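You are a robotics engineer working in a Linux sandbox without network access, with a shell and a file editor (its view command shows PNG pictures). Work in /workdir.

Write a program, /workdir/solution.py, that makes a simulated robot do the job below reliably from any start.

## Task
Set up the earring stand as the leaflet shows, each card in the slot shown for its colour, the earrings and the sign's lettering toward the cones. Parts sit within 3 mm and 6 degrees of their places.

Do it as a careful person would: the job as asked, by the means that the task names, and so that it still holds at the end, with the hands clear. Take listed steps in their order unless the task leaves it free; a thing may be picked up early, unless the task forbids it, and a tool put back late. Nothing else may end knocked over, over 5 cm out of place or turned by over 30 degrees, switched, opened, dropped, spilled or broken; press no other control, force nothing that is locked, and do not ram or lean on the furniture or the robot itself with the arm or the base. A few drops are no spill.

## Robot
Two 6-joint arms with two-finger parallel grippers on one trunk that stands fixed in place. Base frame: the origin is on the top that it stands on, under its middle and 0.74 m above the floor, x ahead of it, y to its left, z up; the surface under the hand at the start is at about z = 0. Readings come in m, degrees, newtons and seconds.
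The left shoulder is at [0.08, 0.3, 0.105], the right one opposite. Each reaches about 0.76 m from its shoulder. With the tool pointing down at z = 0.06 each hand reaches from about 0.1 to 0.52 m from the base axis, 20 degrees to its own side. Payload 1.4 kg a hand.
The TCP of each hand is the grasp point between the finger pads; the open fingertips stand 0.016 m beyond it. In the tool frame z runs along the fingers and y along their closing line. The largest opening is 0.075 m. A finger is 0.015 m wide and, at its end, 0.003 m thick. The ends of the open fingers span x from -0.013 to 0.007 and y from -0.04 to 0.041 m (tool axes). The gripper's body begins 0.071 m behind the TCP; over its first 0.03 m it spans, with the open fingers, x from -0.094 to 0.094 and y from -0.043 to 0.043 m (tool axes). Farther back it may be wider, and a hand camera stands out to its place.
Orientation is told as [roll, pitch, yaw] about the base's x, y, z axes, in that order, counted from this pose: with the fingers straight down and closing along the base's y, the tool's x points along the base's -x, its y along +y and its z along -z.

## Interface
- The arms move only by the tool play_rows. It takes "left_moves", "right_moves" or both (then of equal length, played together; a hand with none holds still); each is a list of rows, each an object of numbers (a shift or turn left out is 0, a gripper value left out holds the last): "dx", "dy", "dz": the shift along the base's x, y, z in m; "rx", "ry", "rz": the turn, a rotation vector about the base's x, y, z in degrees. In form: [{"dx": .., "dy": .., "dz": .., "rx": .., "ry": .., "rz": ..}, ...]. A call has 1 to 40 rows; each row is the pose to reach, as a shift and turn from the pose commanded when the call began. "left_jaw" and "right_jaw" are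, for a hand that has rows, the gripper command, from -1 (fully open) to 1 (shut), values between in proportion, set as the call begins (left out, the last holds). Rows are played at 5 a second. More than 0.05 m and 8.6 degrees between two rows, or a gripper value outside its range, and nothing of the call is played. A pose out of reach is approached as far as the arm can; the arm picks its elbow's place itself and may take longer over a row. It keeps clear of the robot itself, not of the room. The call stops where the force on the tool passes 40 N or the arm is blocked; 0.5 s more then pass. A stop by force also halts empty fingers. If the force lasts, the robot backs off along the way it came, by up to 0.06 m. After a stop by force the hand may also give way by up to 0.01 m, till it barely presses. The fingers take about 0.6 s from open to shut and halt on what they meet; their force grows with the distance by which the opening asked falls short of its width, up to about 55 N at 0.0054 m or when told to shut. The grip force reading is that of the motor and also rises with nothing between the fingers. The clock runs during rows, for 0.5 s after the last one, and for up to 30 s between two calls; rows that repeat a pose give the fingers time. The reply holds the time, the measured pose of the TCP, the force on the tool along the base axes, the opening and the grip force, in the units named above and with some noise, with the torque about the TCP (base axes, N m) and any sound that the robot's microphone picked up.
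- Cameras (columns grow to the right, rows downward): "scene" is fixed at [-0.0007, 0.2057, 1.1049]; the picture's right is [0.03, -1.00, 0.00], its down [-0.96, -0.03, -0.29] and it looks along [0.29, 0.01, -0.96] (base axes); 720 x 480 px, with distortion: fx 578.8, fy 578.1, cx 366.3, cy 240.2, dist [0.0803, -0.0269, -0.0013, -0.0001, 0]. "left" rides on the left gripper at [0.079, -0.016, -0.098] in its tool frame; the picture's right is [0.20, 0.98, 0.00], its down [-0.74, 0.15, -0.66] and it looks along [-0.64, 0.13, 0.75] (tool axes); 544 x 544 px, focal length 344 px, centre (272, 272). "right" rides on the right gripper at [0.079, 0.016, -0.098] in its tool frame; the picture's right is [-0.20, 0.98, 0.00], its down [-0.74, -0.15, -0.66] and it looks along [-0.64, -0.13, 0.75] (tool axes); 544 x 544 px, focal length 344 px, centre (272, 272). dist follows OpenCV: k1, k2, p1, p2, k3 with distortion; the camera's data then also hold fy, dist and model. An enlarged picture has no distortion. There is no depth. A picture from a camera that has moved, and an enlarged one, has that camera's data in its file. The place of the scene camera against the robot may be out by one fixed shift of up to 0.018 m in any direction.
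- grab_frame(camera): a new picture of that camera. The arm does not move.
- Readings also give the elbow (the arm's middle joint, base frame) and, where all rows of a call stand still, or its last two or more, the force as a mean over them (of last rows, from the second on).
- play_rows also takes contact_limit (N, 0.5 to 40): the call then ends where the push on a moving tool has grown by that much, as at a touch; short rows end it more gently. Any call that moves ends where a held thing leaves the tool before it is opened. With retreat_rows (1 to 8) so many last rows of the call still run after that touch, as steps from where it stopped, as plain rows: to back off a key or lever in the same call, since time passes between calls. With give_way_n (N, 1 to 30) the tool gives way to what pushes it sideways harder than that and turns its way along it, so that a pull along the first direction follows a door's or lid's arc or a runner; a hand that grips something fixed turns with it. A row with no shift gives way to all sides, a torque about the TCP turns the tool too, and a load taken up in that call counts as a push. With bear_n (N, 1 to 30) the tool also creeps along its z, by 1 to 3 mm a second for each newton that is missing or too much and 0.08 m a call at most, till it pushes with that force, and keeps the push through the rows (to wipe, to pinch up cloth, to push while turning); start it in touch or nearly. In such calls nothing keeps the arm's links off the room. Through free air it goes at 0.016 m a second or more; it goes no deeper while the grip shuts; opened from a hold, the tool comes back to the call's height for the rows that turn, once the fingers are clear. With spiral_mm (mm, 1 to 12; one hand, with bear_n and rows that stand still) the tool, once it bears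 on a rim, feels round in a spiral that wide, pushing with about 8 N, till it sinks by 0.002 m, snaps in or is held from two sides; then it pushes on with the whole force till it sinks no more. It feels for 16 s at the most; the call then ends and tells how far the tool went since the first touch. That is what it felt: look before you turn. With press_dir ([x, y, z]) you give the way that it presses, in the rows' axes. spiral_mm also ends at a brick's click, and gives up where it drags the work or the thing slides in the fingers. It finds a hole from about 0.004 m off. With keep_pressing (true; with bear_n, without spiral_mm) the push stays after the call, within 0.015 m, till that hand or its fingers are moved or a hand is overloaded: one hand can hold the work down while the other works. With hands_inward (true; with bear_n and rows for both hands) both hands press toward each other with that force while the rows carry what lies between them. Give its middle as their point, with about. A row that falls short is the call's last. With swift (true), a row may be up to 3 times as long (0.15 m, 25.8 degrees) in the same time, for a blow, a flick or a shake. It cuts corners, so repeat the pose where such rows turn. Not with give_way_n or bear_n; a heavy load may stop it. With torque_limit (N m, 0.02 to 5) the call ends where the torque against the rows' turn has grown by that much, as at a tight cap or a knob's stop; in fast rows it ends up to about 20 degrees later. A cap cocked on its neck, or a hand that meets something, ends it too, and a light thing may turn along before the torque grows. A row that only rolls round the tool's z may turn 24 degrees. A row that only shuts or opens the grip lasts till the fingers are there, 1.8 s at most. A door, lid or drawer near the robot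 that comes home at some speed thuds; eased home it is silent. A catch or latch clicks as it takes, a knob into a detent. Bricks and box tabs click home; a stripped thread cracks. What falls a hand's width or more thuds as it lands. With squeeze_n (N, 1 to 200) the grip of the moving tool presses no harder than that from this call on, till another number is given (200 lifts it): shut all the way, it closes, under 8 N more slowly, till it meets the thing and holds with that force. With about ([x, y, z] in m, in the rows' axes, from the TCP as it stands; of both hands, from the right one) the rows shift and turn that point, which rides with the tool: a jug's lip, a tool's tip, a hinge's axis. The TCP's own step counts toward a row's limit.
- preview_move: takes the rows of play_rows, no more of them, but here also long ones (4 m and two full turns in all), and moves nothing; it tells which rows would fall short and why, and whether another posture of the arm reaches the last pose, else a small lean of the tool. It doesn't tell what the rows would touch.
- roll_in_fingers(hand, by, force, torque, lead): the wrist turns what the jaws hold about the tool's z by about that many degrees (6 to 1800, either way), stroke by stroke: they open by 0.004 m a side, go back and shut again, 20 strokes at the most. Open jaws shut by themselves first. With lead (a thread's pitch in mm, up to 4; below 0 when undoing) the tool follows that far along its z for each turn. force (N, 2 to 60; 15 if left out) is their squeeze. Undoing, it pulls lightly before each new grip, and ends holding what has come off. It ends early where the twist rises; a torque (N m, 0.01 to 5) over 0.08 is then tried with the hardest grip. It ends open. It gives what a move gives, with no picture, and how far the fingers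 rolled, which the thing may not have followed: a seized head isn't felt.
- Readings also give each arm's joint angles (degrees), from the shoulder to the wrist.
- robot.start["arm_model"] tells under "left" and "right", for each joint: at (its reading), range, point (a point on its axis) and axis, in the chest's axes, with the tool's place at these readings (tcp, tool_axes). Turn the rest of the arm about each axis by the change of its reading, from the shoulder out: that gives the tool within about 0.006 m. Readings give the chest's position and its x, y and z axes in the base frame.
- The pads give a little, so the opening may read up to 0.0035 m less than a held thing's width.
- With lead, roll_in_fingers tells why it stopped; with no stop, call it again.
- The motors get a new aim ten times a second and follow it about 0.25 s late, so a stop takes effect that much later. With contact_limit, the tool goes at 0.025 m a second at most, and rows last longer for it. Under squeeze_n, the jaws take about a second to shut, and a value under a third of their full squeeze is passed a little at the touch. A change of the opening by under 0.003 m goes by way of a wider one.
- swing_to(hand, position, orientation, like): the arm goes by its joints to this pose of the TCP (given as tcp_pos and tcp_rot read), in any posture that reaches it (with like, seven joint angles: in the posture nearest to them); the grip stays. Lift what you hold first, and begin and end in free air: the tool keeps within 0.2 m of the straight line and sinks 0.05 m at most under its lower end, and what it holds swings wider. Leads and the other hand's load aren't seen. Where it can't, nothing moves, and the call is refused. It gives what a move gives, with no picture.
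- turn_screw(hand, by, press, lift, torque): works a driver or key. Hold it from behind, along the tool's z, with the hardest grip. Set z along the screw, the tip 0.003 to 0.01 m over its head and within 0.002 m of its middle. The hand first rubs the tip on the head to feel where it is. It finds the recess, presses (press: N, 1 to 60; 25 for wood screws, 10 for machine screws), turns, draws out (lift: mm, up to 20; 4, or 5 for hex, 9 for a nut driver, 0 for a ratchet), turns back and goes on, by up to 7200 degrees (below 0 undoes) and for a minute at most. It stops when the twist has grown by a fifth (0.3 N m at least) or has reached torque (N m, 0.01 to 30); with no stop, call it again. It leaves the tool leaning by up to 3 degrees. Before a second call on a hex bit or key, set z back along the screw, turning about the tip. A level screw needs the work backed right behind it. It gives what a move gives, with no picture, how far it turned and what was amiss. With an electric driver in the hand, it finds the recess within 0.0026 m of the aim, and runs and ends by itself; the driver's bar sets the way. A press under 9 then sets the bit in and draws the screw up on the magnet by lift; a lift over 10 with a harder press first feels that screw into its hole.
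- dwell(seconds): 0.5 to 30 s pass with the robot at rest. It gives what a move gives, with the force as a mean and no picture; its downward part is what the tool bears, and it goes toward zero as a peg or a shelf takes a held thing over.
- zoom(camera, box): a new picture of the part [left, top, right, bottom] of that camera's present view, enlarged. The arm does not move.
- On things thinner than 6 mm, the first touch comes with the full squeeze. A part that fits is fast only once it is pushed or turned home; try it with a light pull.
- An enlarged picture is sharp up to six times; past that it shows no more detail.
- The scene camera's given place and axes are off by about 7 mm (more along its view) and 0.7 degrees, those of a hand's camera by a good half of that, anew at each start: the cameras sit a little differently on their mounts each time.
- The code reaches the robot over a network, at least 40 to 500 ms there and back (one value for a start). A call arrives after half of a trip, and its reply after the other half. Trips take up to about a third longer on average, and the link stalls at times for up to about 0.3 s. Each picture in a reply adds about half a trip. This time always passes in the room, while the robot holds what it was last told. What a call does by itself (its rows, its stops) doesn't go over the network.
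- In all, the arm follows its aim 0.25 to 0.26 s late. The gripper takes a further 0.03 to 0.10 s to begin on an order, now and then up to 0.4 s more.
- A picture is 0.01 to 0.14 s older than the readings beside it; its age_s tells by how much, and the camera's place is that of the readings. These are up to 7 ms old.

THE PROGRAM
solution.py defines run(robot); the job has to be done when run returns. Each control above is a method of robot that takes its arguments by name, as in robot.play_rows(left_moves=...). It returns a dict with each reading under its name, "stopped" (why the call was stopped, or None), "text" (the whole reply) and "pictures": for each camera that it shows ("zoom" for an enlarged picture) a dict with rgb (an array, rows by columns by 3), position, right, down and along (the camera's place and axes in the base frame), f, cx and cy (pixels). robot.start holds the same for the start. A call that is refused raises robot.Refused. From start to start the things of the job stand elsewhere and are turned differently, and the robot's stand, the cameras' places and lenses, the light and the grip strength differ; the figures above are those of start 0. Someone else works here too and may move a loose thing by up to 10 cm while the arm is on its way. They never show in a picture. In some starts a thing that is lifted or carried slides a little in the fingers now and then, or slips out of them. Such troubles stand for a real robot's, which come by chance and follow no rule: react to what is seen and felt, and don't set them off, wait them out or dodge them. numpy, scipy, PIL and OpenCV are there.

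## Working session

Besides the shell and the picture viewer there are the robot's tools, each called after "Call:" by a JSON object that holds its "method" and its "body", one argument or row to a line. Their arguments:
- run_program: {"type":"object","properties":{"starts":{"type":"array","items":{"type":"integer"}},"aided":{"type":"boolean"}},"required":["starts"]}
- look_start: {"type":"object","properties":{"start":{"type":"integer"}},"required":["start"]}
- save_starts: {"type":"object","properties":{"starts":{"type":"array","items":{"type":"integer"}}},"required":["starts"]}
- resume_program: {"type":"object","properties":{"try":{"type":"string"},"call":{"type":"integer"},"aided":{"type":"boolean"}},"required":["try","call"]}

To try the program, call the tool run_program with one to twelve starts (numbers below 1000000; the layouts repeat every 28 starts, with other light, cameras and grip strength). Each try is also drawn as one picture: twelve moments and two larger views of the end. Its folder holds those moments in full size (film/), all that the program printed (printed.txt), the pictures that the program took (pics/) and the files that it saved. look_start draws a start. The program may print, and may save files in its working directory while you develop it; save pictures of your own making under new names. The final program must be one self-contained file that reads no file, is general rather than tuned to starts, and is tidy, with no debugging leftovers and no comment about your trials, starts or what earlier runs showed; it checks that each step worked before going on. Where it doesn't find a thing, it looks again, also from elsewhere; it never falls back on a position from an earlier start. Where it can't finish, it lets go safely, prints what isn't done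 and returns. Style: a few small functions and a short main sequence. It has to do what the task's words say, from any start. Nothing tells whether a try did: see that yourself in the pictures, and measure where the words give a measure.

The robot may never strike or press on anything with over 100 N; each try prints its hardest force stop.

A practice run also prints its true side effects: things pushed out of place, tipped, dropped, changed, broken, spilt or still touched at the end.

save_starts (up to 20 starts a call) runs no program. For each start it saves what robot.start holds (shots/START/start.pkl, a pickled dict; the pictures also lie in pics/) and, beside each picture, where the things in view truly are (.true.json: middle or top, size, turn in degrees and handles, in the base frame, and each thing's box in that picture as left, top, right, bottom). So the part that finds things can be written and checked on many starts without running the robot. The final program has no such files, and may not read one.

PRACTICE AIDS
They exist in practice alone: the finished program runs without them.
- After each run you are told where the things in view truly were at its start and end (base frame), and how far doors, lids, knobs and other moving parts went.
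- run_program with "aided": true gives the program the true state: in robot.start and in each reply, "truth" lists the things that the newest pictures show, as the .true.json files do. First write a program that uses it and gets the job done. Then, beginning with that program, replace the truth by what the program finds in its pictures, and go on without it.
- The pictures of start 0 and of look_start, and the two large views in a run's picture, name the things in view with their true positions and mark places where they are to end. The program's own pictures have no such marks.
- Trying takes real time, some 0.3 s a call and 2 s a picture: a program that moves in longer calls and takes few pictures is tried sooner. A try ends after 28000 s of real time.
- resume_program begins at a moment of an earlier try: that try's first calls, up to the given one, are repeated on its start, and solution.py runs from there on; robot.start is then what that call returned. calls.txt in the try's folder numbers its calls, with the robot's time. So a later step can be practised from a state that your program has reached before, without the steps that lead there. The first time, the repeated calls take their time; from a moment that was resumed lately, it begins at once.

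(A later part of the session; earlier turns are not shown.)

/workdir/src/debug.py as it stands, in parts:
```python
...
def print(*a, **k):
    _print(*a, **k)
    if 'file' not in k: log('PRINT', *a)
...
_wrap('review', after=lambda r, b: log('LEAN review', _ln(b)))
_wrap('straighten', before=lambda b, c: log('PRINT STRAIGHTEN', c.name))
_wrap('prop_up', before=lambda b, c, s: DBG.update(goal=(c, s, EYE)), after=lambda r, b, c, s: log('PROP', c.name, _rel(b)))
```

Call:
{"method": "run_program", "body": {
  "starts": [191,193,195,205,208,210,212,214,207,215],
  "aided": true
}}

```text
start 191: the program ran to its end; ended at 1650 s after 717 calls; force stops 0; side effects: none; picture: runs/026_start191/film.png
truly, at the start (base frame, m): slate plinth middle [0.337, 0.138, 0.018], turned 146.0 degrees; stepped side middle [0.448, 0.541, 0.112], turned 1.0 degrees; slotted rail middle [0.326, 0.481, 0.022], turned -98.0 degrees; ring cone middle [0.58, -0.17, 0.027], turned -167.0 degrees; stepped side middle [0.45, 0.397, 0.112], turned 1.0 degrees; slotted rail middle [0.229, 0.495, 0.022], turned -99.0 degrees; ring cone middle [0.46, -0.328, 0.027], turned 150.0 degrees; red display card middle [0.408, -0.188, 0.044], turned -90.0 degrees; white display card middle [0.328, -0.244, 0.044], turned -90.0 degrees; green display card middle [0.408, -0.076, 0.044], turned -90.0 degrees; pink display card middle [0.328, -0.132, 0.044], turned -90.0 degrees; blue display card middle [0.408, -0.244, 0.044], turned -90.0 degrees; orange display card middle [0.328, -0.076, 0.044], turned -90.0 degrees; black display card middle [0.408, -0.132, 0.044], turned -90.0 degrees; earring sign middle [0.379, 0.465, 0.033], turned -89.0 degrees; card board middle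 [0.339, -0.16, 0.012], turned -90.0 degrees
truly, at the end (base frame, m): slate plinth middle [0.337, 0.138, 0.018], turned 146.0 degrees; stepped side middle [0.424, 0.052, 0.107], turned 146.0 degrees; slotted rail middle [0.319, 0.111, 0.11], turned 146.0 degrees; ring cone middle [0.42, 0.161, 0.049], turned -12.0 degrees; stepped side middle [0.225, 0.186, 0.107], turned 146.0 degrees; slotted rail middle [0.346, 0.151, 0.06], turned 146.0 degrees; ring cone middle [0.328, 0.224, 0.049], turned 66.0 degrees; red display card middle [0.417, 0.108, 0.093], turned 146.0 degrees; white display card middle [0.372, 0.139, 0.093], turned 146.0 degrees; green display card middle [0.325, 0.17, 0.093], turned 146.0 degrees; pink display card middle [0.279, 0.202, 0.093], turned 146.0 degrees; yellow display card middle [0.391, 0.067, 0.143], turned 146.0 degrees; blue display card middle [0.345, 0.101, 0.143], turned 146.0 degrees; orange display card middle [0.299, 0.131, 0.143], turned 146.0 degrees; black display card middle [0.252, 0.162, 0.143], turned 146.0 degrees; earring sign middle [0.297, 0.079, 0.203], turned 146.0 degrees
Trying again: the green card isn't where it was
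The stand is set up.

start 193: the program ran to its end; ended at 1004 s after 537 calls; force stops 0; side effects: none; picture: runs/026_start193/film.png
truly, at the start (base frame, m): slate plinth middle [0.348, 0.078, 0.018], turned 172.0 degrees; stepped side middle [0.447, 0.43, 0.112], turned 0.0 degrees; slotted rail middle [0.56, 0.427, 0.013], turned -89.0 degrees; ring cone middle [0.421, -0.09, 0.027], turned 35.0 degrees; stepped side middle [0.447, 0.286, 0.112], turned 0.0 degrees; slotted rail middle [0.315, 0.43, 0.022], turned 75.0 degrees; ring cone middle [0.215, -0.143, 0.036], turned 163.0 degrees; red display card middle [0.408, -0.288, 0.044], turned -90.0 degrees; white display card middle [0.328, -0.344, 0.044], turned -90.0 degrees; green display card middle [0.408, -0.176, 0.044], turned -90.0 degrees; pink display card middle [0.328, -0.232, 0.044], turned -90.0 degrees; yellow display card middle [0.328, -0.288, 0.044], turned -90.0 degrees; blue display card middle [0.408, -0.344, 0.044], turned -90.0 degrees; orange display card middle [0.328, -0.176, 0.044], turned -90.0 degrees; black display card middle [0.408, -0.232, 0.044], turned -90.0 degrees; earring sign middle [0.377, 0.355, 0.033], turned -90.0 degrees
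truly, at the end (base frame, m): slate plinth middle [0.348, 0.078, 0.018], turned 172.0 degrees; stepped side middle [0.226, 0.073, 0.107], turned 172.0 degrees; slotted rail middle [0.343, 0.045, 0.11], turned -8.0 degrees; ring cone middle [0.413, 0.135, 0.049], turned -83.0 degrees; stepped side middle [0.464, 0.038, 0.107], turned 172.0 degrees; slotted rail middle [0.35, 0.093, 0.06], turned -8.0 degrees; ring cone middle [0.302, 0.152, 0.049], turned 143.0 degrees; red display card middle [0.433, 0.085, 0.093], turned 172.0 degrees; white display card middle [0.378, 0.093, 0.093], turned 172.0 degrees; green display card middle [0.322, 0.102, 0.093], turned 171.0 degrees; pink display card middle [0.267, 0.11, 0.093], turned 172.0 degrees; yellow display card middle [0.426, 0.039, 0.143], turned 172.0 degrees; blue display card middle [0.371, 0.047, 0.143], turned 172.0 degrees; orange display card middle [0.316, 0.056, 0.143], turned 172.0 degrees; black display card middle [0.26, 0.064, 0.143], turned 172.0 degrees; earring sign middle [0.338, 0.007, 0.203], turned 172.0 degrees
Trying again: the rail isn't where it was
The stand is set up.

start 195: the program ran to its end; ended at 1227 s after 626 calls; force stops 0; side effects: none; picture: runs/026_start195/film.png
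truly, at the start (base frame, m): slate plinth middle [0.298, 0.23, 0.018], turned -92.0 degrees; stepped side middle [0.394, 0.682, 0.112], turned 16.0 degrees; slotted rail middle [0.281, 0.572, 0.022], turned -74.0 degrees; ring cone middle [0.248, -0.161, 0.036], turned -177.0 degrees; stepped side middle [0.433, 0.543, 0.112], turned 16.0 degrees; slotted rail middle [0.124, 0.543, 0.019], turned 43.0 degrees; ring cone middle [0.134, -0.146, 0.027], turned -53.0 degrees; red display card middle [0.408, -0.088, 0.044], turned -90.0 degrees; white display card middle [0.328, -0.144, 0.044], turned -90.0 degrees; green display card middle [0.408, 0.024, 0.044], turned -90.0 degrees; pink display card middle [0.328, -0.032, 0.044], turned -90.0 degrees; yellow display card middle [0.328, -0.088, 0.044], turned -90.0 degrees; blue display card middle [0.408, -0.144, 0.044], turned -90.0 degrees; orange display card middle [0.328, 0.024, 0.044], turned -90.0 degrees; black display card middle [0.408, -0.032, 0.044], turned -90.0 degrees; earring sign middle [0.347, 0.59, 0.033], turned -74.0 degrees
truly, at the end (base frame, m): slate plinth middle [0.298, 0.23, 0.018], turned -92.0 degrees; stepped side middle [0.316, 0.109, 0.107], turned -92.0 degrees; slotted rail middle [0.282, 0.231, 0.06], turned 88.0 degrees; ring cone middle [0.234, 0.288, 0.049], turned -90.0 degrees; stepped side middle [0.324, 0.349, 0.107], turned -92.0 degrees; slotted rail middle [0.33, 0.229, 0.11], turned -92.0 degrees; ring cone middle [0.23, 0.176, 0.049], turned 166.0 degrees; red display card middle [0.28, 0.315, 0.093], turned -92.0 degrees; white display card middle [0.278, 0.259, 0.093], turned -92.0 degrees; green display card middle [0.276, 0.202, 0.093], turned -92.0 degrees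; pink display card middle [0.275, 0.148, 0.093], turned -92.0 degrees; yellow display card middle [0.328, 0.313, 0.143], turned -92.0 degrees; blue display card middle [0.325, 0.258, 0.143], turned -92.0 degrees; orange display card middle [0.325, 0.2, 0.143], turned -92.0 degrees; black display card middle [0.322, 0.146, 0.143], turned -92.0 degrees; earring sign middle [0.368, 0.228, 0.203], turned -92.0 degrees
Trying again: the rail isn't where it was
Trying again: the rail isn't where it was
Trying again: the plinth isn't where it was
Trying again: the plinth isn't where it was
The stand is set up.

start 205: the program ran to its end; ended at 1019 s after 566 calls; force stops 0; side effects: none; picture: runs/026_start205/film.png
truly, at the start (base frame, m): slate plinth middle [0.294, 0.043, 0.018], turned -92.0 degrees; stepped side middle [0.447, 0.43, 0.112], turned 0.0 degrees; slotted rail middle [0.309, 0.355, 0.022], turned -90.0 degrees; ring cone middle [0.155, -0.084, 0.027], turned 11.0 degrees; stepped side middle [0.447, 0.286, 0.112], turned 0.0 degrees; slotted rail middle [0.192, 0.347, 0.019], turned 79.0 degrees; ring cone middle [0.461, -0.146, 0.036], turned 123.0 degrees; red display card middle [0.408, -0.288, 0.044], turned -90.0 degrees; white display card middle [0.328, -0.344, 0.044], turned -90.0 degrees; green display card middle [0.408, -0.176, 0.044], turned -90.0 degrees; pink display card middle [0.328, -0.232, 0.044], turned -90.0 degrees; yellow display card middle [0.328, -0.288, 0.044], turned -90.0 degrees; blue display card middle [0.408, -0.344, 0.044], turned -90.0 degrees; orange display card middle [0.328, -0.176, 0.044], turned -90.0 degrees; black display card middle [0.408, -0.232, 0.044], turned -90.0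 degrees; earring sign middle [0.377, 0.355, 0.033], turned -90.0 degrees
truly, at the end (base frame, m): slate plinth middle [0.294, 0.043, 0.018], turned -92.0 degrees; stepped side middle [0.322, 0.162, 0.107], turned -92.0 degrees; slotted rail middle [0.327, 0.042, 0.11], turned 87.0 degrees; ring cone middle [0.23, 0.102, 0.049], turned -150.0 degrees; stepped side middle [0.312, -0.078, 0.107], turned -92.0 degrees; slotted rail middle [0.279, 0.043, 0.06], turned -93.0 degrees; ring cone middle [0.226, -0.01, 0.049], turned -40.0 degrees; red display card middle [0.277, 0.127, 0.093], turned -93.0 degrees; white display card middle [0.275, 0.072, 0.093], turned -93.0 degrees; green display card middle [0.271, 0.016, 0.093], turned -93.0 degrees; pink display card middle [0.269, -0.04, 0.093], turned -93.0 degrees; yellow display card middle [0.325, 0.126, 0.143], turned -93.0 degrees; blue display card middle [0.323, 0.071, 0.143], turned -93.0 degrees; orange display card middle [0.321, 0.014, 0.143], turned -92.0 degrees; black display card middle [0.318, -0.041, 0.143], turned -93.0 degrees; earring sign middle [0.365, 0.04, 0.203], turned -93.0 degrees
Trying again: the cone isn't where it was
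The stand is set up.

start 208: the program ran to its end; ended at 1153 s after 574 calls; force stops 0; side effects: none; picture: runs/026_start208/film.png
truly, at the start (base frame, m): slate plinth middle [0.302, 0.131, 0.018], turned -93.0 degrees; stepped side middle [0.438, 0.518, 0.112], turned 1.0 degrees; slotted rail middle [0.301, 0.44, 0.022], turned -89.0 degrees; ring cone middle [0.14, 0.124, 0.027], turned -93.0 degrees; stepped side middle [0.441, 0.374, 0.112], turned 1.0 degrees; slotted rail middle [0.183, 0.488, 0.02], turned -63.0 degrees; ring cone middle [0.484, -0.063, 0.027], turned 59.0 degrees; red display card middle [0.408, -0.188, 0.044], turned -90.0 degrees; white display card middle [0.328, -0.244, 0.044], turned -90.0 degrees; green display card middle [0.408, -0.076, 0.044], turned -90.0 degrees; pink display card middle [0.328, -0.132, 0.044], turned -90.0 degrees; yellow display card middle [0.328, -0.188, 0.044], turned -90.0 degrees; blue display card middle [0.408, -0.244, 0.044], turned -90.0 degrees; orange display card middle [0.328, -0.076, 0.044], turned -90.0 degrees; black display card middle [0.408, -0.132, 0.044], turned -90.0 degrees; earring sign middle [0.369, 0.441, 0.033], turned -89.0 degrees
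truly, at the end (base frame, m): slate plinth middle [0.302, 0.131, 0.018], turned -93.0 degrees; stepped side middle [0.331, 0.25, 0.107], turned -93.0 degrees; slotted rail middle [0.287, 0.132, 0.06], turned 87.0 degrees; ring cone middle [0.239, 0.19, 0.049], turned 94.0 degrees; stepped side middle [0.318, 0.01, 0.107], turned -93.0 degrees; slotted rail middle [0.334, 0.129, 0.11], turned 87.0 degrees; ring cone middle [0.233, 0.079, 0.049], turned 54.0 degrees; red display card middle [0.286, 0.217, 0.093], turned -93.0 degrees; white display card middle [0.283, 0.16, 0.093], turned -93.0 degrees; green display card middle [0.28, 0.104, 0.093], turned -93.0 degrees; pink display card middle [0.277, 0.049, 0.093], turned -93.0 degrees; yellow display card middle [0.333, 0.213, 0.143], turned -93.0 degrees; blue display card middle [0.33, 0.158, 0.143], turned -93.0 degrees; orange display card middle [0.328, 0.102, 0.143], turned -93.0 degrees; black display card middle [0.324, 0.046, 0.143], turned -93.0 degrees; earring sign middle [0.373, 0.127, 0.203], turned -93.0 degrees
Trying again: the left arm was stopped: stopped in row 15 (left hand): the held thing left the tool; the commanded pose is now the measured one
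Trying again: the right arm was stopped: stopped in row 10 (right hand): the held thing left the tool; the commanded pose is now the measured one
The stand is set up.

start 210: the program ran to its end; ended at 794 s after 446 calls; force stops 0; side effects: none; picture: runs/026_start210/film.png
truly, at the start (base frame, m): slate plinth middle [0.319, 0.054, 0.018], turned -90.0 degrees; stepped side middle [0.447, 0.43, 0.112], turned 0.0 degrees; slotted rail middle [0.238, 0.4, 0.022], turned -84.0 degrees; ring cone middle [0.16, -0.152, 0.027], turned 93.0 degrees; stepped side middle [0.447, 0.286, 0.112], turned 0.0 degrees; slotted rail middle [0.148, 0.296, 0.013], turned 86.0 degrees; ring cone middle [0.516, -0.186, 0.01], turned -111.0 degrees; red display card middle [0.408, -0.288, 0.044], turned -90.0 degrees; white display card middle [0.328, -0.344, 0.044], turned -90.0 degrees; green display card middle [0.408, -0.176, 0.044], turned -90.0 degrees; pink display card middle [0.328, -0.232, 0.044], turned -90.0 degrees; yellow display card middle [0.328, -0.288, 0.044], turned -90.0 degrees; blue display card middle [0.408, -0.344, 0.044], turned -90.0 degrees; orange display card middle [0.328, -0.176, 0.044], turned -90.0 degrees; black display card middle [0.408, -0.232, 0.044], turned -90.0 degrees; earring sign middle [0.377, 0.355, 0.033], turned -90.0 degrees
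truly, at the end (base frame, m): slate plinth middle [0.319, 0.054, 0.018], turned -90.0 degrees; stepped side middle [0.341, 0.174, 0.107], turned -90.0 degrees; slotted rail middle [0.304, 0.054, 0.06], turned 90.0 degrees; ring cone middle [0.253, -0.003, 0.049], turned -88.0 degrees; stepped side middle [0.343, -0.066, 0.107], turned -90.0 degrees; slotted rail middle [0.351, 0.054, 0.11], turned 90.0 degrees; ring cone middle [0.252, 0.109, 0.049], turned -163.0 degrees; red display card middle [0.298, 0.138, 0.093], turned -90.0 degrees; white display card middle [0.299, 0.082, 0.093], turned -90.0 degrees; green display card middle [0.299, 0.026, 0.093], turned -90.0 degrees; pink display card middle [0.3, -0.03, 0.093], turned -90.0 degrees; yellow display card middle [0.346, 0.138, 0.143], turned -90.0 degrees; blue display card middle [0.346, 0.083, 0.143], turned -90.0 degrees; orange display card middle [0.347, 0.026, 0.143], turned -90.0 degrees; black display card middle [0.347, -0.03, 0.143], turned -90.0 degrees; earring sign middle [0.389, 0.054, 0.203], turned -90.0 degrees
The stand is set up.

start 212: the program ran to its end; ended at 1074 s after 544 calls; force stops 0; side effects: none; picture: runs/026_start212/film.png
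truly, at the start (base frame, m): slate plinth middle [0.251, -0.079, 0.018], turned 20.0 degrees; stepped side middle [0.44, 0.339, 0.112], turned 1.0 degrees; slotted rail middle [0.303, 0.262, 0.022], turned -89.0 degrees; ring cone middle [0.154, -0.435, 0.027], turned -100.0 degrees; stepped side middle [0.442, 0.195, 0.112], turned 1.0 degrees; slotted rail middle [0.216, 0.298, 0.022], turned -73.0 degrees; ring cone middle [0.543, -0.421, 0.027], turned -124.0 degrees; red display card middle [0.408, -0.388, 0.044], turned -90.0 degrees; white display card middle [0.328, -0.444, 0.044], turned -90.0 degrees; green display card middle [0.408, -0.276, 0.044], turned -90.0 degrees; pink display card middle [0.328, -0.332, 0.044], turned -90.0 degrees; yellow display card middle [0.328, -0.388, 0.044], turned -90.0 degrees; blue display card middle [0.408, -0.444, 0.044], turned -90.0 degrees; orange display card middle [0.328, -0.276, 0.044], turned -90.0 degrees; black display card middle [0.408, -0.332, 0.044], turned -90.0 degrees; earring sign middle [0.371, 0.263, 0.033], turned -89.0 degrees
truly, at the end (base frame, m): slate plinth middle [0.251, -0.079, 0.018], turned 20.0 degrees; stepped side middle [0.357, -0.016, 0.107], turned 20.0 degrees; slotted rail middle [0.257, -0.093, 0.06], turned 20.0 degrees; ring cone middle [0.326, -0.122, 0.049], turned -1.0 degrees; stepped side middle [0.131, -0.098, 0.107], turned 20.0 degrees; slotted rail middle [0.241, -0.047, 0.11], turned 20.0 degrees; ring cone middle [0.221, -0.159, 0.049], turned -14.0 degrees; red display card middle [0.18, -0.127, 0.093], turned 20.0 degrees; white display card middle [0.232, -0.107, 0.093], turned 20.0 degrees; green display card middle [0.285, -0.088, 0.093], turned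 20.0 degrees; pink display card middle [0.338, -0.069, 0.093], turned 20.0 degrees; blue display card middle [0.216, -0.062, 0.143], turned 20.0 degrees; orange display card middle [0.268, -0.043, 0.143], turned 20.0 degrees; black display card middle [0.322, -0.024, 0.143], turned 20.0 degrees; earring sign middle [0.228, -0.012, 0.203], turned 20.0 degrees; rail board middle [0.333, 0.263, 0.014], turned -89.0 degrees
The stand is set up.

start 214: the program ran to its end; ended at 865 s after 496 calls; force stops 0; side effects: none; picture: runs/026_start214/film.png
truly, at the start (base frame, m): slate plinth middle [0.328, 0.137, 0.018], turned -97.0 degrees; stepped side middle [0.445, 0.542, 0.112], turned -5.0 degrees; slotted rail middle [0.301, 0.479, 0.022], turned -95.0 degrees; ring cone middle [0.09, -0.169, 0.027], turned -112.0 degrees; stepped side middle [0.433, 0.399, 0.112], turned -5.0 degrees; slotted rail middle [0.237, 0.541, 0.022], turned 83.0 degrees; ring cone middle [0.272, -0.16, 0.036], turned -75.0 degrees; red display card middle [0.408, -0.188, 0.044], turned -90.0 degrees; white display card middle [0.328, -0.244, 0.044], turned -90.0 degrees; green display card middle [0.408, -0.076, 0.044], turned -90.0 degrees; pink display card middle [0.328, -0.132, 0.044], turned -90.0 degrees; yellow display card middle [0.328, -0.188, 0.044], turned -90.0 degrees; blue display card middle [0.408, -0.244, 0.044], turned -90.0 degrees; orange display card middle [0.328, -0.076, 0.044], turned -90.0 degrees; black display card middle [0.408, -0.132, 0.044], turned -90.0 degrees; earring sign middle [0.369, 0.473, 0.033], turned -95.0 degrees
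truly, at the end (base frame, m): slate plinth middle [0.328, 0.137, 0.018], turned -97.0 degrees; stepped side middle [0.337, 0.015, 0.107], turned -97.0 degrees; slotted rail middle [0.361, 0.133, 0.11], turned -97.0 degrees; ring cone middle [0.257, 0.089, 0.049], turned -13.0 degrees; stepped side middle [0.365, 0.254, 0.107], turned -97.0 degrees; slotted rail middle [0.313, 0.139, 0.06], turned -96.0 degrees; ring cone middle [0.269, 0.2, 0.049], turned 98.0 degrees; red display card middle [0.318, 0.223, 0.093], turned -96.0 degrees; white display card middle [0.311, 0.168, 0.093], turned -96.0 degrees; green display card middle [0.305, 0.112, 0.093], turned -96.0 degrees; pink display card middle [0.299, 0.056, 0.093], turned -97.0 degrees; yellow display card middle [0.365, 0.217, 0.143], turned -97.0 degrees; blue display card middle [0.359, 0.162, 0.143], turned -97.0 degrees; orange display card middle [0.352, 0.107, 0.143], turned -97.0 degrees; black display card middle [0.346, 0.051, 0.143], turned -97.0 degrees; earring sign middle [0.399, 0.128, 0.203], turned -97.0 degrees
Trying again: the rail isn't where it was
Trying again: the rail isn't where it was
The stand is set up.

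start 207: the program ran to its end; ended at 1349 s after 668 calls; force stops 0; side effects: none; picture: runs/026_start207/film.png
truly, at the start (base frame, m): slate plinth middle [0.29, 0.198, 0.018], turned -162.0 degrees; stepped side middle [0.412, 0.57, 0.112], turned -3.0 degrees; slotted rail middle [0.294, 0.615, 0.022], turned -95.0 degrees; stepped side middle [0.404, 0.427, 0.112], turned -3.0 degrees; slotted rail middle [0.046, 0.517, 0.013], turned -104.0 degrees; ring cone middle [0.173, 0.0, 0.036], turned 70.0 degrees; red display card middle [0.358, -0.138, 0.044], turned -90.0 degrees; white display card middle [0.278, -0.194, 0.044], turned -90.0 degrees; green display card middle [0.358, -0.026, 0.044], turned -90.0 degrees; pink display card middle [0.278, -0.082, 0.044], turned -90.0 degrees; yellow display card middle [0.278, -0.138, 0.044], turned -90.0 degrees; blue display card middle [0.358, -0.194, 0.044], turned -90.0 degrees; orange display card middle [0.278, -0.026, 0.044], turned -90.0 degrees; black display card middle [0.358, -0.082, 0.044], turned -90.0 degrees; earring sign middle [0.338, 0.499, 0.033], turned -93.0 degrees; earring stand leaflet middle [0.564, 0.19, 0.133], turned -90.0 degrees
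truly, at the end (base frame, m): slate plinth middle [0.29, 0.198, 0.018], turned -162.0 degrees; stepped side middle [0.183, 0.139, 0.107], turned -162.0 degrees; slotted rail middle [0.3, 0.166, 0.11], turned -162.0 degrees; ring cone middle [0.323, 0.278, 0.049], turned -47.0 degrees; stepped side middle [0.411, 0.212, 0.107], turned -162.0 degrees; slotted rail middle [0.285, 0.212, 0.06], turned -162.0 degrees; ring cone middle [0.216, 0.243, 0.049], turned 165.0 degrees; red display card middle [0.364, 0.242, 0.093], turned -162.0 degrees; white display card middle [0.31, 0.225, 0.093], turned -162.0 degrees; green display card middle [0.256, 0.209, 0.093], turned -162.0 degrees; pink display card middle [0.204, 0.191, 0.093], turned -162.0 degrees; yellow display card middle [0.378, 0.197, 0.143], turned -162.0 degrees; blue display card middle [0.325, 0.179, 0.143], turned -162.0 degrees; orange display card middle [0.272, 0.163, 0.143], turned -162.0 degrees; black display card middle [0.218, 0.147, 0.143], turned -162.0 degrees; earring sign middle [0.312, 0.13, 0.203], turned -162.0 degrees
The stand is set up.

start 215: the program ran to its end; ended at 1287 s after 611 calls; force stops 0; side effects: none; picture: runs/026_start215/film.png
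truly, at the start (base frame, m): slate plinth middle [0.304, 0.24, 0.018], turned -90.0 degrees; stepped side middle [0.447, 0.63, 0.112], turned 0.0 degrees; slotted rail middle [0.309, 0.555, 0.022], turned -90.0 degrees; ring cone middle [0.462, -0.139, 0.036], turned 97.0 degrees; stepped side middle [0.447, 0.486, 0.112], turned 0.0 degrees; slotted rail middle [0.151, 0.471, 0.019], turned 32.0 degrees; ring cone middle [0.168, 0.123, 0.027], turned -53.0 degrees; red display card middle [0.408, -0.088, 0.044], turned -90.0 degrees; white display card middle [0.328, -0.144, 0.044], turned -90.0 degrees; green display card middle [0.408, 0.024, 0.044], turned -90.0 degrees; pink display card middle [0.328, -0.032, 0.044], turned -90.0 degrees; yellow display card middle [0.328, -0.088, 0.044], turned -90.0 degrees; blue display card middle [0.408, -0.144, 0.044], turned -90.0 degrees; orange display card middle [0.328, 0.024, 0.044], turned -90.0 degrees; black display card middle [0.408, -0.032, 0.044], turned -90.0 degrees; earring sign middle [0.377, 0.555, 0.033], turned -90.0 degrees
truly, at the end (base frame, m): slate plinth middle [0.304, 0.24, 0.018], turned -90.0 degrees; stepped side middle [0.326, 0.12, 0.107], turned -90.0 degrees; slotted rail middle [0.336, 0.24, 0.11], turned 90.0 degrees; ring cone middle [0.238, 0.296, 0.049], turned 100.0 degrees; stepped side middle [0.327, 0.36, 0.107], turned -90.0 degrees; slotted rail middle [0.288, 0.24, 0.06], turned 90.0 degrees; ring cone middle [0.237, 0.184, 0.049], turned -107.0 degrees; red display card middle [0.283, 0.324, 0.093], turned -90.0 degrees; white display card middle [0.283, 0.268, 0.093], turned -90.0 degrees; green display card middle [0.284, 0.212, 0.093], turned -90.0 degrees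; pink display card middle [0.283, 0.157, 0.093], turned -90.0 degrees; yellow display card middle [0.331, 0.325, 0.143], turned -90.0 degrees; blue display card middle [0.33, 0.268, 0.143], turned -90.0 degrees; orange display card middle [0.332, 0.212, 0.143], turned -90.0 degrees; black display card middle [0.332, 0.157, 0.143], turned -90.0 degrees; earring sign middle [0.375, 0.24, 0.203], turned -90.0 degrees
The stand is set up.
```

```bash
cd /workdir/runs; for r in 026*; do echo "== $r"; grep -h "LEAN\|STRAIGHTEN" $r/log.txt | sed -E 's/^\[[0-9|]*\] //; s/PRINT STRAIGHTEN/  S/' | cut -c1-140; done; python - <<'E'
import json,glob
for f in sorted(glob.glob('026*/end.json')):
    T=json.load(open(f)); print(f[9:12], ' '.join('%s:%s'%(t['name'].split()[0 if 'card' in t['name'] else 1][:4],t['tilt']) for t in T))
E
```

```text
== 026_start191
LEAN yel 0.2(0) blu 2.3(3) ora 0.1(1) bla -0.2(0)
LEAN yel -0.0(0) blu 2.6(3) ora 0.8(1) bla 0.7(1) red 1.1(1) whi 2.1(3) gre 1.6(0) pin 0.1(0)
LEAN review yel 0.7(1) blu 4.2(5) ora 2.2(2) bla 1.4(1) red 1.5(1) whi 3.2(4) gre 1.8(1) pin 0.6(1)
== 026_start193
LEAN yel 1.9(2) blu 1.5(2) ora 3.0(2) bla 2.8(4)
LEAN yel 2.0(3) blu 1.6(3) ora 2.9(4) bla 2.6(5) red 6.2(6) whi 7.6(6) gre 4.4(4) pin 0.8(1)
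  S red card
  S white card
LEAN yel 2.2(3) blu 1.6(3) ora 2.9(4) bla 2.6(6) red 0.8(1) whi -0.9(0) gre 4.8(4) pin 0.5(1)
  S green card
LEAN yel 2.2(3) blu 1.6(3) ora 2.9(4) bla 2.6(6) red 0.7(1) whi -0.6(0) gre 1.0(0) pin 0.4(1)
LEAN review yel 2.3(3) blu 2.8(3) ora 4.3(5) bla 2.7(6) red 1.6(1) whi 0.2(0) gre 1.0(0) pin 1.0(1)
== 026_start195
LEAN yel 6.9(6) blu 1.5(2) ora 2.2(3) bla 3.8(4)
  S yellow card
LEAN yel 2.8(3) blu 1.3(2) ora 2.8(3) bla 3.8(4)
LEAN yel 3.2(4) blu 1.6(3) ora 2.8(4) bla 4.3(6) red 2.5(2) whi 0.7(2) gre 0.6(1) pin -0.1(1)
LEAN review yel 4.9(5) blu 3.2(3) ora 4.5(6) bla 4.7(6) red 1.9(2) whi 1.8(2) gre 1.0(2) pin 1.0(1)
LEAN yel 5.8(5) blu 3.2(3) ora 4.0(6) bla 5.6(6) red 1.9(2) whi 1.8(2) gre 1.0(2) pin 0.8(1)
  S yellow card
  S black card
LEAN yel 1.1(1) blu 3.4(4) ora 5.6(6) bla 0.4(1) red 2.1(3) whi 1.9(2) gre 1.1(2) pin 0.9(2)
  S orange card
LEAN yel 0.8(1) blu 3.7(4) ora -0.4(0) bla 0.5(1) red 2.1(3) whi 1.8(3) gre 1.4(3) pin 0.9(2)
LEAN yel 0.8(1) blu 3.7(4) ora -0.2(0) bla 0.5(1) red 2.0(3) whi 1.9(3) gre 2.9(3) pin 0.9(2)
LEAN review yel 0.5(1) blu 4.1(4) ora 0.1(0) bla 1.0(1) red 2.2(3) whi 1.9(3) gre 2.9(3) pin 1.0(2)
== 026_start205
LEAN yel 2.0(2) blu 2.8(2) ora 1.3(1) bla -1.7(2)
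LEAN yel 2.1(3) blu 2.3(3) ora 0.8(1) bla -1.7(4) red 4.9(6) whi 0.6(1) gre 2.6(3) pin 2.4(3)
  S red card
LEAN yel 2.1(3) blu 2.3(3) ora 0.8(1) bla -1.3(4) red 1.0(1) whi 1.5(2) gre 2.9(3) pin 2.4(3)
LEAN review yel 2.2(6) blu 1.9(6) ora -4.6(5) bla 5.5(6) red 2.1(3) whi 1.8(2) gre 3.5(4) pin 3.3(4)
LEAN yel 6.0(6) blu 6.0(6) ora -4.3(5) bla 5.8(6) red 2.1(3) whi 1.8(2) gre 3.5(4) pin 3.2(4)
  S yellow card
  S blue card
  S black card
LEAN yel 1.6(2) blu 1.0(1) ora -5.4(6) bla 0.6(1) red 2.0(3) whi 2.0(3) gre 3.5(5) pin 3.5(4)
  S orange card
LEAN yel 1.3(2) blu 0.8(1) ora 1.1(1) bla 0.7(1) red 2.0(4) whi 2.0(3) gre 3.4(5) pin 3.5(5)
LEAN yel 1.4(2) blu 0.8(1) ora 1.1(1) bla 1.0(1) red 3.4(4) whi 2.5(3) gre 4.3(5) pin 4.1(5)
LEAN review yel 1.4(2) blu 1.5(1) ora 2.2(1) bla 1.7(1) red 2.9(4) whi 2.4(3) gre 4.6(5) pin 3.9(5)
== 026_start207
LEAN yel 3.5(4) blu 3.5(3) ora 0.6(0) bla 3.3(6)
LEAN yel 3.6(5) blu 3.3(5) ora 0.7(1) bla 5.7(6) red 2.6(4) whi 3.9(5) gre 2.4(2) pin 1.2(1)
LEAN review yel 4.4(6) blu 4.9(6) ora 1.0(2) bla 5.9(6) red 3.3(4) whi 5.0(6) gre 2.9(3) pin 1.5(1)
LEAN yel 6.4(6) blu 5.4(6) ora 1.8(2) bla 5.2(6) red 3.4(4) whi 5.0(6) gre 2.9(3) pin 1.5(1)
  S yellow card
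  S blue card
  S black card
LEAN yel 1.3(1) blu 0.8(1) ora 3.0(2) bla 4.3(5) red 3.9(5) whi 5.4(6) gre 3.0(3) pin 1.7(2)
LEAN yel 1.5(1) blu 0.7(1) ora 2.9(2) bla 4.3(5) red 5.2(5) whi 5.6(6) gre 1.5(3) pin 1.8(2)
  S red card
  S white card
LEAN yel 1.1(1) blu 0.8(1) ora 2.5(3) bla 4.4(6) red 0.5(1) whi 0.2(1) gre 2.9(3) pin 2.2(3)
LEAN review yel 1.9(1) blu 0.9(1) ora 2.6(3) bla 4.6(6) red 1.4(1) whi 0.2(1) gre 3.2(3) pin 2.3(3)
== 026_start208
LEAN yel 5.9(6) blu 0.7(1) ora 0.7(1) bla 4.7(6)
  S yellow card
  S black card
LEAN yel 0.7(2) blu 1.5(2) ora 0.9(1) bla 2.0(2)
LEAN yel 2.1(3) blu 2.3(3) ora 1.1(2) bla 2.6(3) red 5.9(6) whi -0.4(0) gre 0.4(1) pin 0.8(2)
  S red card
LEAN yel 2.1(3) blu 2.3(3) ora 1.1(2) bla 2.6(3) red 2.1(1) whi 0.5(2) gre 1.2(1) pin 0.9(2)
LEAN review yel 3.5(4) blu 4.4(4) ora 3.4(2) bla 4.6(4) red 3.0(2) whi 2.2(3) gre 1.7(2) pin 2.0(2)
== 026_start210
LEAN yel 0.7(1) blu 2.0(1) ora 1.1(1) bla 0.3(1)
LEAN yel 1.1(2) blu 0.9(1) ora 1.0(1) bla 0.6(1) red 1.3(1) whi -0.1(1) gre 0.2(1) pin -0.0(1)
LEAN review yel 1.3(2) blu 1.1(1) ora 1.2(2) bla 2.4(1) red 0.6(1) whi 0.5(1) gre 0.5(1) pin 0.6(1)
== 026_start212
LEAN yel 4.0(5) blu 0.4(1) ora 0.9(1) bla -0.4(0)
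LEAN yel 4.3(6) blu 0.5(2) ora 0.8(1) bla -0.4(3) red 2.3(2) whi 1.5(2) gre 0.3(1) pin -0.6(1)
LEAN review yel 4.8(6) blu 1.9(2) ora 2.0(1) bla 3.1(4) red 2.4(3) whi 1.7(2) gre 0.8(1) pin 0.5(1)
LEAN yel 4.7(6) blu 1.5(2) ora 1.0(1) bla 3.2(4) red 2.4(3) whi 1.7(2) gre 0.8(1) pin 0.3(1)
LEAN yel 4.9(6) blu 1.6(2) ora 1.0(1) bla 3.3(4) red 3.4(3) whi 1.5(2) gre 2.1(1) pin 0.4(1)
LEAN review yel 6.1(6) blu 2.1(2) ora 1.7(1) bla 3.5(4) red 3.8(3) whi 1.4(2) gre 2.7(1) pin 0.5(1)
LEAN yel 6.5(6) blu 2.0(2) ora 3.0(1) bla 3.3(4) red 4.2(3) whi 1.3(2) gre 2.8(1) pin 0.4(1)
  S yellow card
LEAN yel -0.1(1) blu 2.4(2) ora 2.2(1) bla 3.6(4) red 4.0(3) whi 1.6(2) gre 2.7(1) pin 0.4(1)
LEAN yel -0.1(1) blu 2.5(2) ora 2.2(1) bla 3.6(4) red 3.1(3) whi 1.5(2) gre 0.8(1) pin 0.5(1)
LEAN review yel 0.3(1) blu 2.4(2) ora 2.1(1) bla 3.6(4) red 2.1(3) whi 1.3(2) gre 0.5(1) pin 0.3(1)
== 026_start214
LEAN yel 1.6(2) blu 1.1(1) ora 1.4(2) bla 1.0(1)
LEAN yel 1.8(3) blu 1.4(2) ora 1.9(3) bla 1.4(2) red 5.0(6) whi 2.7(3) gre 0.9(1) pin 0.2(1)
  S red card
LEAN yel 1.7(3) blu 1.4(2) ora 1.9(4) bla 1.4(2) red 2.1(1) whi 2.4(4) gre 0.5(1) pin -0.1(1)
LEAN review yel 2.5(3) blu 1.9(2) ora 2.1(4) bla 2.1(2) red 0.4(1) whi 3.5(4) gre 1.3(2) pin 0.6(1)
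== 026_start215
LEAN yel 2.6(2) blu 3.4(3) ora 1.7(2) bla 3.4(4)
LEAN yel 2.3(3) blu 3.3(4) ora 1.5(2) bla 3.9(5) red 1.6(2) whi 4.9(6) gre 2.6(3) pin 1.3(0)
  S white card
LEAN yel 2.4(3) blu 3.3(5) ora 1.5(2) bla 3.9(5) red 1.8(2) whi 0.5(1) gre 3.7(3) pin -0.1(1)
LEAN review yel 2.4(4) blu 5.2(6) ora 3.1(3) bla 5.7(6) red 3.2(3) whi 1.4(2) gre 3.8(4) pin 0.1(1)
LEAN yel 4.1(4) blu 5.7(6) ora 2.6(3) bla 4.8(6) red 3.3(3) whi 1.6(2) gre 3.9(4) pin 0.1(1)
  S blue card
  S black card
LEAN yel 2.4(4) blu 5.2(6) ora 5.9(6) bla 0.0(0) red 3.4(3) whi 1.8(2) gre 4.0(4) pin 0.1(1)
  S blue card
  S orange card
LEAN yel 5.2(5) blu 4.3(6) ora 0.6(1) bla 0.9(1) red 3.5(3) whi 1.9(3) gre 4.1(5) pin 0.2(1)
  S yellow card
LEAN yel 2.9(4) blu 4.6(6) ora 0.8(1) bla 0.7(1) red 4.2(3) whi 2.2(3) gre 5.0(5) pin 0.4(1)
  S green card
LEAN yel 3.4(4) blu 5.4(6) ora 0.7(1) bla 0.7(1) red 4.1(4) whi 2.3(3) gre 1.0(1) pin -0.0(1)
LEAN review yel 4.8(4) blu 6.0(6) ora 2.1(1) bla 1.0(1) red 4.7(4) whi 2.4(3) gre 0.1(1) pin 0.2(1)
LEAN yel 4.9(4) blu 5.8(6) ora 0.8(1) bla 0.6(1) red 4.8(4) whi 2.4(3) gre -0.0(1) pin 0.2(1)
  S yellow card
  S blue card
LEAN yel 3.5(3) blu 6.1(6) ora 0.9(1) bla 1.2(1) red 4.4(4) whi 2.6(3) gre -0.0(1) pin 0.2(1)
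  S blue card
LEAN yel 3.4(3) blu 5.9(6) ora 1.3(1) bla 1.2(1) red 4.5(4) whi 2.6(3) gre -0.1(1) pin 0.1(1)
  S blue card
LEAN yel 3.4(3) blu 5.8(6) ora 1.3(1) bla 1.2(1) red 3.3(4) whi 2.7(3) gre 0.6(1) pin 0.4(1)
LEAN review yel 4.4(3) blu 6.3(6) ora 2.1(1) bla 1.4(1) red 4.7(4) whi 2.7(3) gre 1.4(1) pin 0.3(1)
191 plin:0 side:0 rail:0 cone:0 side:0 rail:0 cone:0 red:1 whit:4 gree:1 pink:1 yell:1 blue:5 oran:2 blac:1 sign:0
193 plin:0 side:0 rail:0 cone:0 side:0 rail:0 cone:0 red:1 whit:0 gree:0 pink:1 yell:3 blue:3 oran:5 blac:6 sign:0
195 plin:0 side:0 rail:0 cone:0 side:0 rail:0 cone:0 red:3 whit:3 gree:3 pink:2 yell:1 blue:4 oran:0 blac:1 sign:0
205 plin:0 side:0 rail:0 cone:0 side:0 rail:0 cone:0 red:4 whit:3 gree:5 pink:5 yell:2 blue:1 oran:1 blac:1 sign:0
207 plin:0 side:0 rail:0 cone:0 side:0 rail:0 cone:0 red:1 whit:1 gree:3 pink:3 yell:1 blue:1 oran:3 blac:6 sign:0
208 plin:0 side:0 rail:0 cone:0 side:0 rail:0 cone:0 red:2 whit:3 gree:2 pink:2 yell:4 blue:4 oran:2 blac:4 sign:0
210 plin:0 side:0 rail:0 cone:0 side:0 rail:0 cone:0 red:1 whit:1 gree:1 pink:1 yell:2 blue:1 oran:2 blac:1 sign:0
212 plin:0 side:0 rail:0 cone:0 side:0 rail:0 cone:0 red:3 whit:2 gree:1 pink:1 yell:1 blue:2 oran:1 blac:4 sign:0
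214 plin:0 side:0 rail:0 cone:0 side:0 rail:0 cone:0 red:1 whit:4 gree:2 pink:1 yell:3 blue:2 oran:4 blac:2 sign:0
215 plin:0 side:0 rail:0 cone:0 side:0 rail:0 cone:0 red:4 whit:3 gree:1 pink:1 yell:3 blue:6 oran:1 blac:1 sign:0
```

```bash
cd /workdir/runs; grep -B8 "LEAN" 026_start193/log.txt | grep " ov\|LEAN" | cut -c1-220; cd ../src; sed -n '/^def observe/,/^def inspect/p' p8_find.py
```

```text
[267|439|50]   ov96 right card98 side82 side89 rail45 rail70 cone96 yell75 blue33 oran27 *blac91 rel [ 0.1 -0.4 -0.3  3.6  0.1  1. ]
[269|442|51]   ov97 left plin93 card89 part100 side61 side97 rail97 rail92 cone73 *yell100 *blue93 *oran96 *blac100 red 99 gree98 pink53 rel [ 0.6 -0.5 -0.3  2.7  0.2  0.9]
[271|445|52]   ov98 left plin79 card41 part100 side100 side75 rail97 rail96 cone83 *yell83 *blue100 *oran93 *blac41 rel [ 0.6 -0.5 -0.3  2.8  0.2  0.9]
[271|445|52] LEAN yel 1.9(2) blu 1.5(2) ora 3.0(2) bla 2.8(4)
[413|673|69]   ov134 right plin94 side93 rail85 rail69 yell100 blue74 oran97 blac66 red 0 whit43 *gree97 rel [-0.1 -0.4 -0.5  3.5  0.1 -0. ]
[415|676|69]   ov135 left plin97 card54 part100 side93 side96 rail88 rail97 yell96 blue97 oran59 blac43 *red 89 *whit96 *gree96 *pink96 rel [ 0.3 -0.4 -0.5  4.3  0.1  0. ]
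[417|680|70]   ov136 left plin92 card91 part94 side87 side92 rail83 rail93 sign100 yell96 blue68 oran97 blac75 *whit94 *gree96 *pink94 rel [ 0.5 -0.  -0.7  4.4  0.   0. ]
[417|680|70] LEAN yel 2.0(3) blu 1.6(3) ora 2.9(4) bla 2.6(5) red 6.2(6) whi 7.6(6) gre 4.4(4) pin 0.8(1)
[438|713|72]   ov140 left plin87 part74 side94 rail94 rail88 cone79 sign100 yell91 blue31 oran12 gree97 *whit100 rel [-0.  -0.8 -0.4  0.1  0.2 -0.1]
[440|717|73]   ov141 left plin66 side88 side81 rail92 rail84 sign100 blue93 oran95 blac100 *red 96 *whit100 *gree96 *pink84 rel [-0.1 -0.7 -0.3 -1.1  0.1 -0.1]
[442|721|73]   ov142 left plin90 card100 part98 side74 side87 rail88 rail88 sign100 yell91 oran89 blac73 *red 90 *whit100 *gree89 *pink86 rel [-0.8 -1.2  0.1 -0.9  0.  -0.9]
[442|721|73] LEAN yel 2.2(3) blu 1.6(3) ora 2.9(4) bla 2.6(6) red 0.8(1) whi -0.9(0) gre 4.8(4) pin 0.5(1)
[453|732|74]   ov144 left plin83 card55 part86 side97 rail98 rail82 cone100 sign100 blue45 oran34 blac14 red 90 pink90 *gree77 rel [-0.2 -0.1 -0.4  0.7  0.1 -0.3]
[455|737|75]   ov145 left plin59 side99 side97 rail94 rail84 yell96 blue94 oran100 *red 97 *whit100 *gree96 *pink84 rel [ 0.5 -0.1 -0.4  1.2  0.  -0.3]
[457|740|76]   ov146 left plin84 part100 side100 side83 rail99 rail81 yell97 blue97 oran94 *red 97 *whit100 *gree95 *pink91 rel [ 0.6 -0.  -0.5  1.   0.  -0.3]
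[457|740|76] LEAN yel 2.2(3) blu 1.6(3) ora 2.9(4) bla 2.6(6) red 0.7(1) whi -0.6(0) gre 1.0(0) pin 0.4(1)
[527|866|89]   ov172 left plin59 card62 part59 side92 side100 rail92 cone80 red 95 whit100 gree100 pink87 *cone100 rel [   0.1    0.7    0.2    0.1   -0.2 -120. ]
[529|870|89]   ov173 scene plin99 card99 part70 side82 side94 rail92 rail92 cone97 cone85 sign77 yell83 blue100 oran58 blac82 red 85 whit100 gree79 pink74 rel [   0.     0.3    0.3    0.    -0.2 -120. ]
[531|875|90]   ov174 left plin51 card82 side94 side94 rail82 rail93 cone92 sign87 yell79 blue100 oran96 blac56 red 100 whit100 gree100 pink100 rel [  -0.     0.3    0.4    0.    -0.1 -120. ]
[534|883|90]   ov175 left plin100 card75 part52 side97 rail88 rail100 cone96 sign74 blue100 oran93 blac69 whit93 gree96 pink96 rel [  -0.     0.3    0.4    0.    -0.1 -120. ]
[534|883|90] LEAN review yel 2.3(3) blu 2.8(3) ora 4.3(5) bla 2.7(6) red 1.6(1) whi 0.2(0) gre 1.0(0) pin 1.0(1)
def observe(bench, view, *wanted):
    """Corrects the belief by a picture. Tells for each thing that should show how well it matched."""
    belief, known = bench.belief, [thing for thing in bench.placed() if thing.eyes and thing is not bench.leaflet]
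    match = align(view, known) if known else {}
    for thing in filter(Thing.found, wanted):
        if thing not in known or match.get(thing, 1) < GOOD_MATCH:
            match.update(align(view, [thing]))
        for spread in wider_doubts(bench, thing):
            if match.get(thing, 1) < 0.85:
                before = belief.saved()
                thing.doubt(spread)
                quality = align(view, [thing]).get(thing, 0)
                if quality > max(0.72, match[thing] + 0.15):
                    match[thing] = quality
                else:
                    belief.x, belief.cov = before
        off = slip(view, thing) * thing.rest[:3, 0] if thing in bench.rails and match.get(thing, 0) > 0.45 else 0
        if norm(off) > 0.002:
            belief.x[thing.block][:3] += off
            thing.doubt(np.r_[2 * abs(off) / norm(off), 0, 0, 0])
            match.update(align(view, [thing], search=False))
    for thing, quality in match.items():
        thing.eyes += [view.eye()] * int(quality > GOOD_MATCH)
    return match


def vantage(bench, arm, points, distance, toward, unlike):
    """A free posture from which the hand's camera has a good view of these points, from a new side; and its cost."""
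    q = random_postures(60000)
    cameras = arm.base.pose() @ joint_frames(arm.side, q)[-1] @ arm.camera.pivot
    target, eyes = np.mean(points, 0), cameras[:, :3, 3]
    local = np.einsum("nji,nj->ni", cameras[:, :3, :3], target - eyes)
    slopes, sight = local[:, :2] / np.maximum(local[:, 2:], 1e-3), (eyes - target) / norm(local, axis=1, keepdims=True)
    costs = 4 * norm(slopes - [0, -0.3], axis=1) + 5 * abs(np.log(np.maximum(local[:, 2], 1e-3) / distance))
    costs += 1.5 * norm((q - arm.q) * JOINT_REACH, axis=1) - 4 * sight @ toward + np.clip(q[:, 2] - 135, 0, None) / 10
    for eye in unlike:
        costs += np.clip(3 - norm(eyes - eye, axis=1) / 0.05, 0, None)
    k = np.argsort(costs)[:600]
    k = k[gauge(bench, arm, load_points(arm))(q[k]) >= 0.03][:25]
    for i in k:
        costs[i] += 6 * hidden(bench, eyes[i], points).mean()
    return (q[k[costs[k].argmin()]], costs[k].min()) if len(k) else (None, np.inf)


def hidden(bench, eye, points):
    """Which of the points have something well before them, seen from the eye."""
    depth = np.full(len(points), np.inf)
    for thing in bench.placed():
        back = inv(thing.pose())
        depth = np.minimum(depth, thing.shape.cast((back @ np.r_[eye, 1])[:3], (points - eye) @ back[:3, :3].T)[0])
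    return (1 - depth) * norm(points - eye, axis=1) > 0.03


def look_at(bench, points, distance, toward=UP, unlike=(), arms=None):
    """A view of these points by the camera of the free hand that is placed best for it."""
    options = [(*vantage(bench, arm, points, distance, toward, unlike), arm) for arm in arms or bench.arms if not arm.load]
    q, _, arm = min(options, key=lambda option: option[1], default=(None,) * 3)
    if q is None:
        raise NoWay("no place to look from was found")
    travel(bench, arm, q)
    return hand_view(bench, arm)


def close_view(bench, thing, unlike):
    """A view of a thing's broad face from close by; the place that it is taken from is added to unlike."""
    sizes = thing.shape.high - thing.shape.low
    face = thing.pose()[:3, sizes.argmin()] * (np.ptp(np.sort(sizes)[:2]) > 0.02 or bool(thing.seat))
    face *= np.sign(face @ (-bench.plinth.pose()[:3, 1] if thing.seat else [-1, 0, 1]))
    view = look_at(bench, apply(thing.pose(), thing.shape.grid[::4]), 0.17 + 0.45 * sizes.max(), 0.7 * UP + 0.6 * face, unlike)
    unlike.append(view.eye())
    return view


def inspect(bench, thing, needed=1):
```

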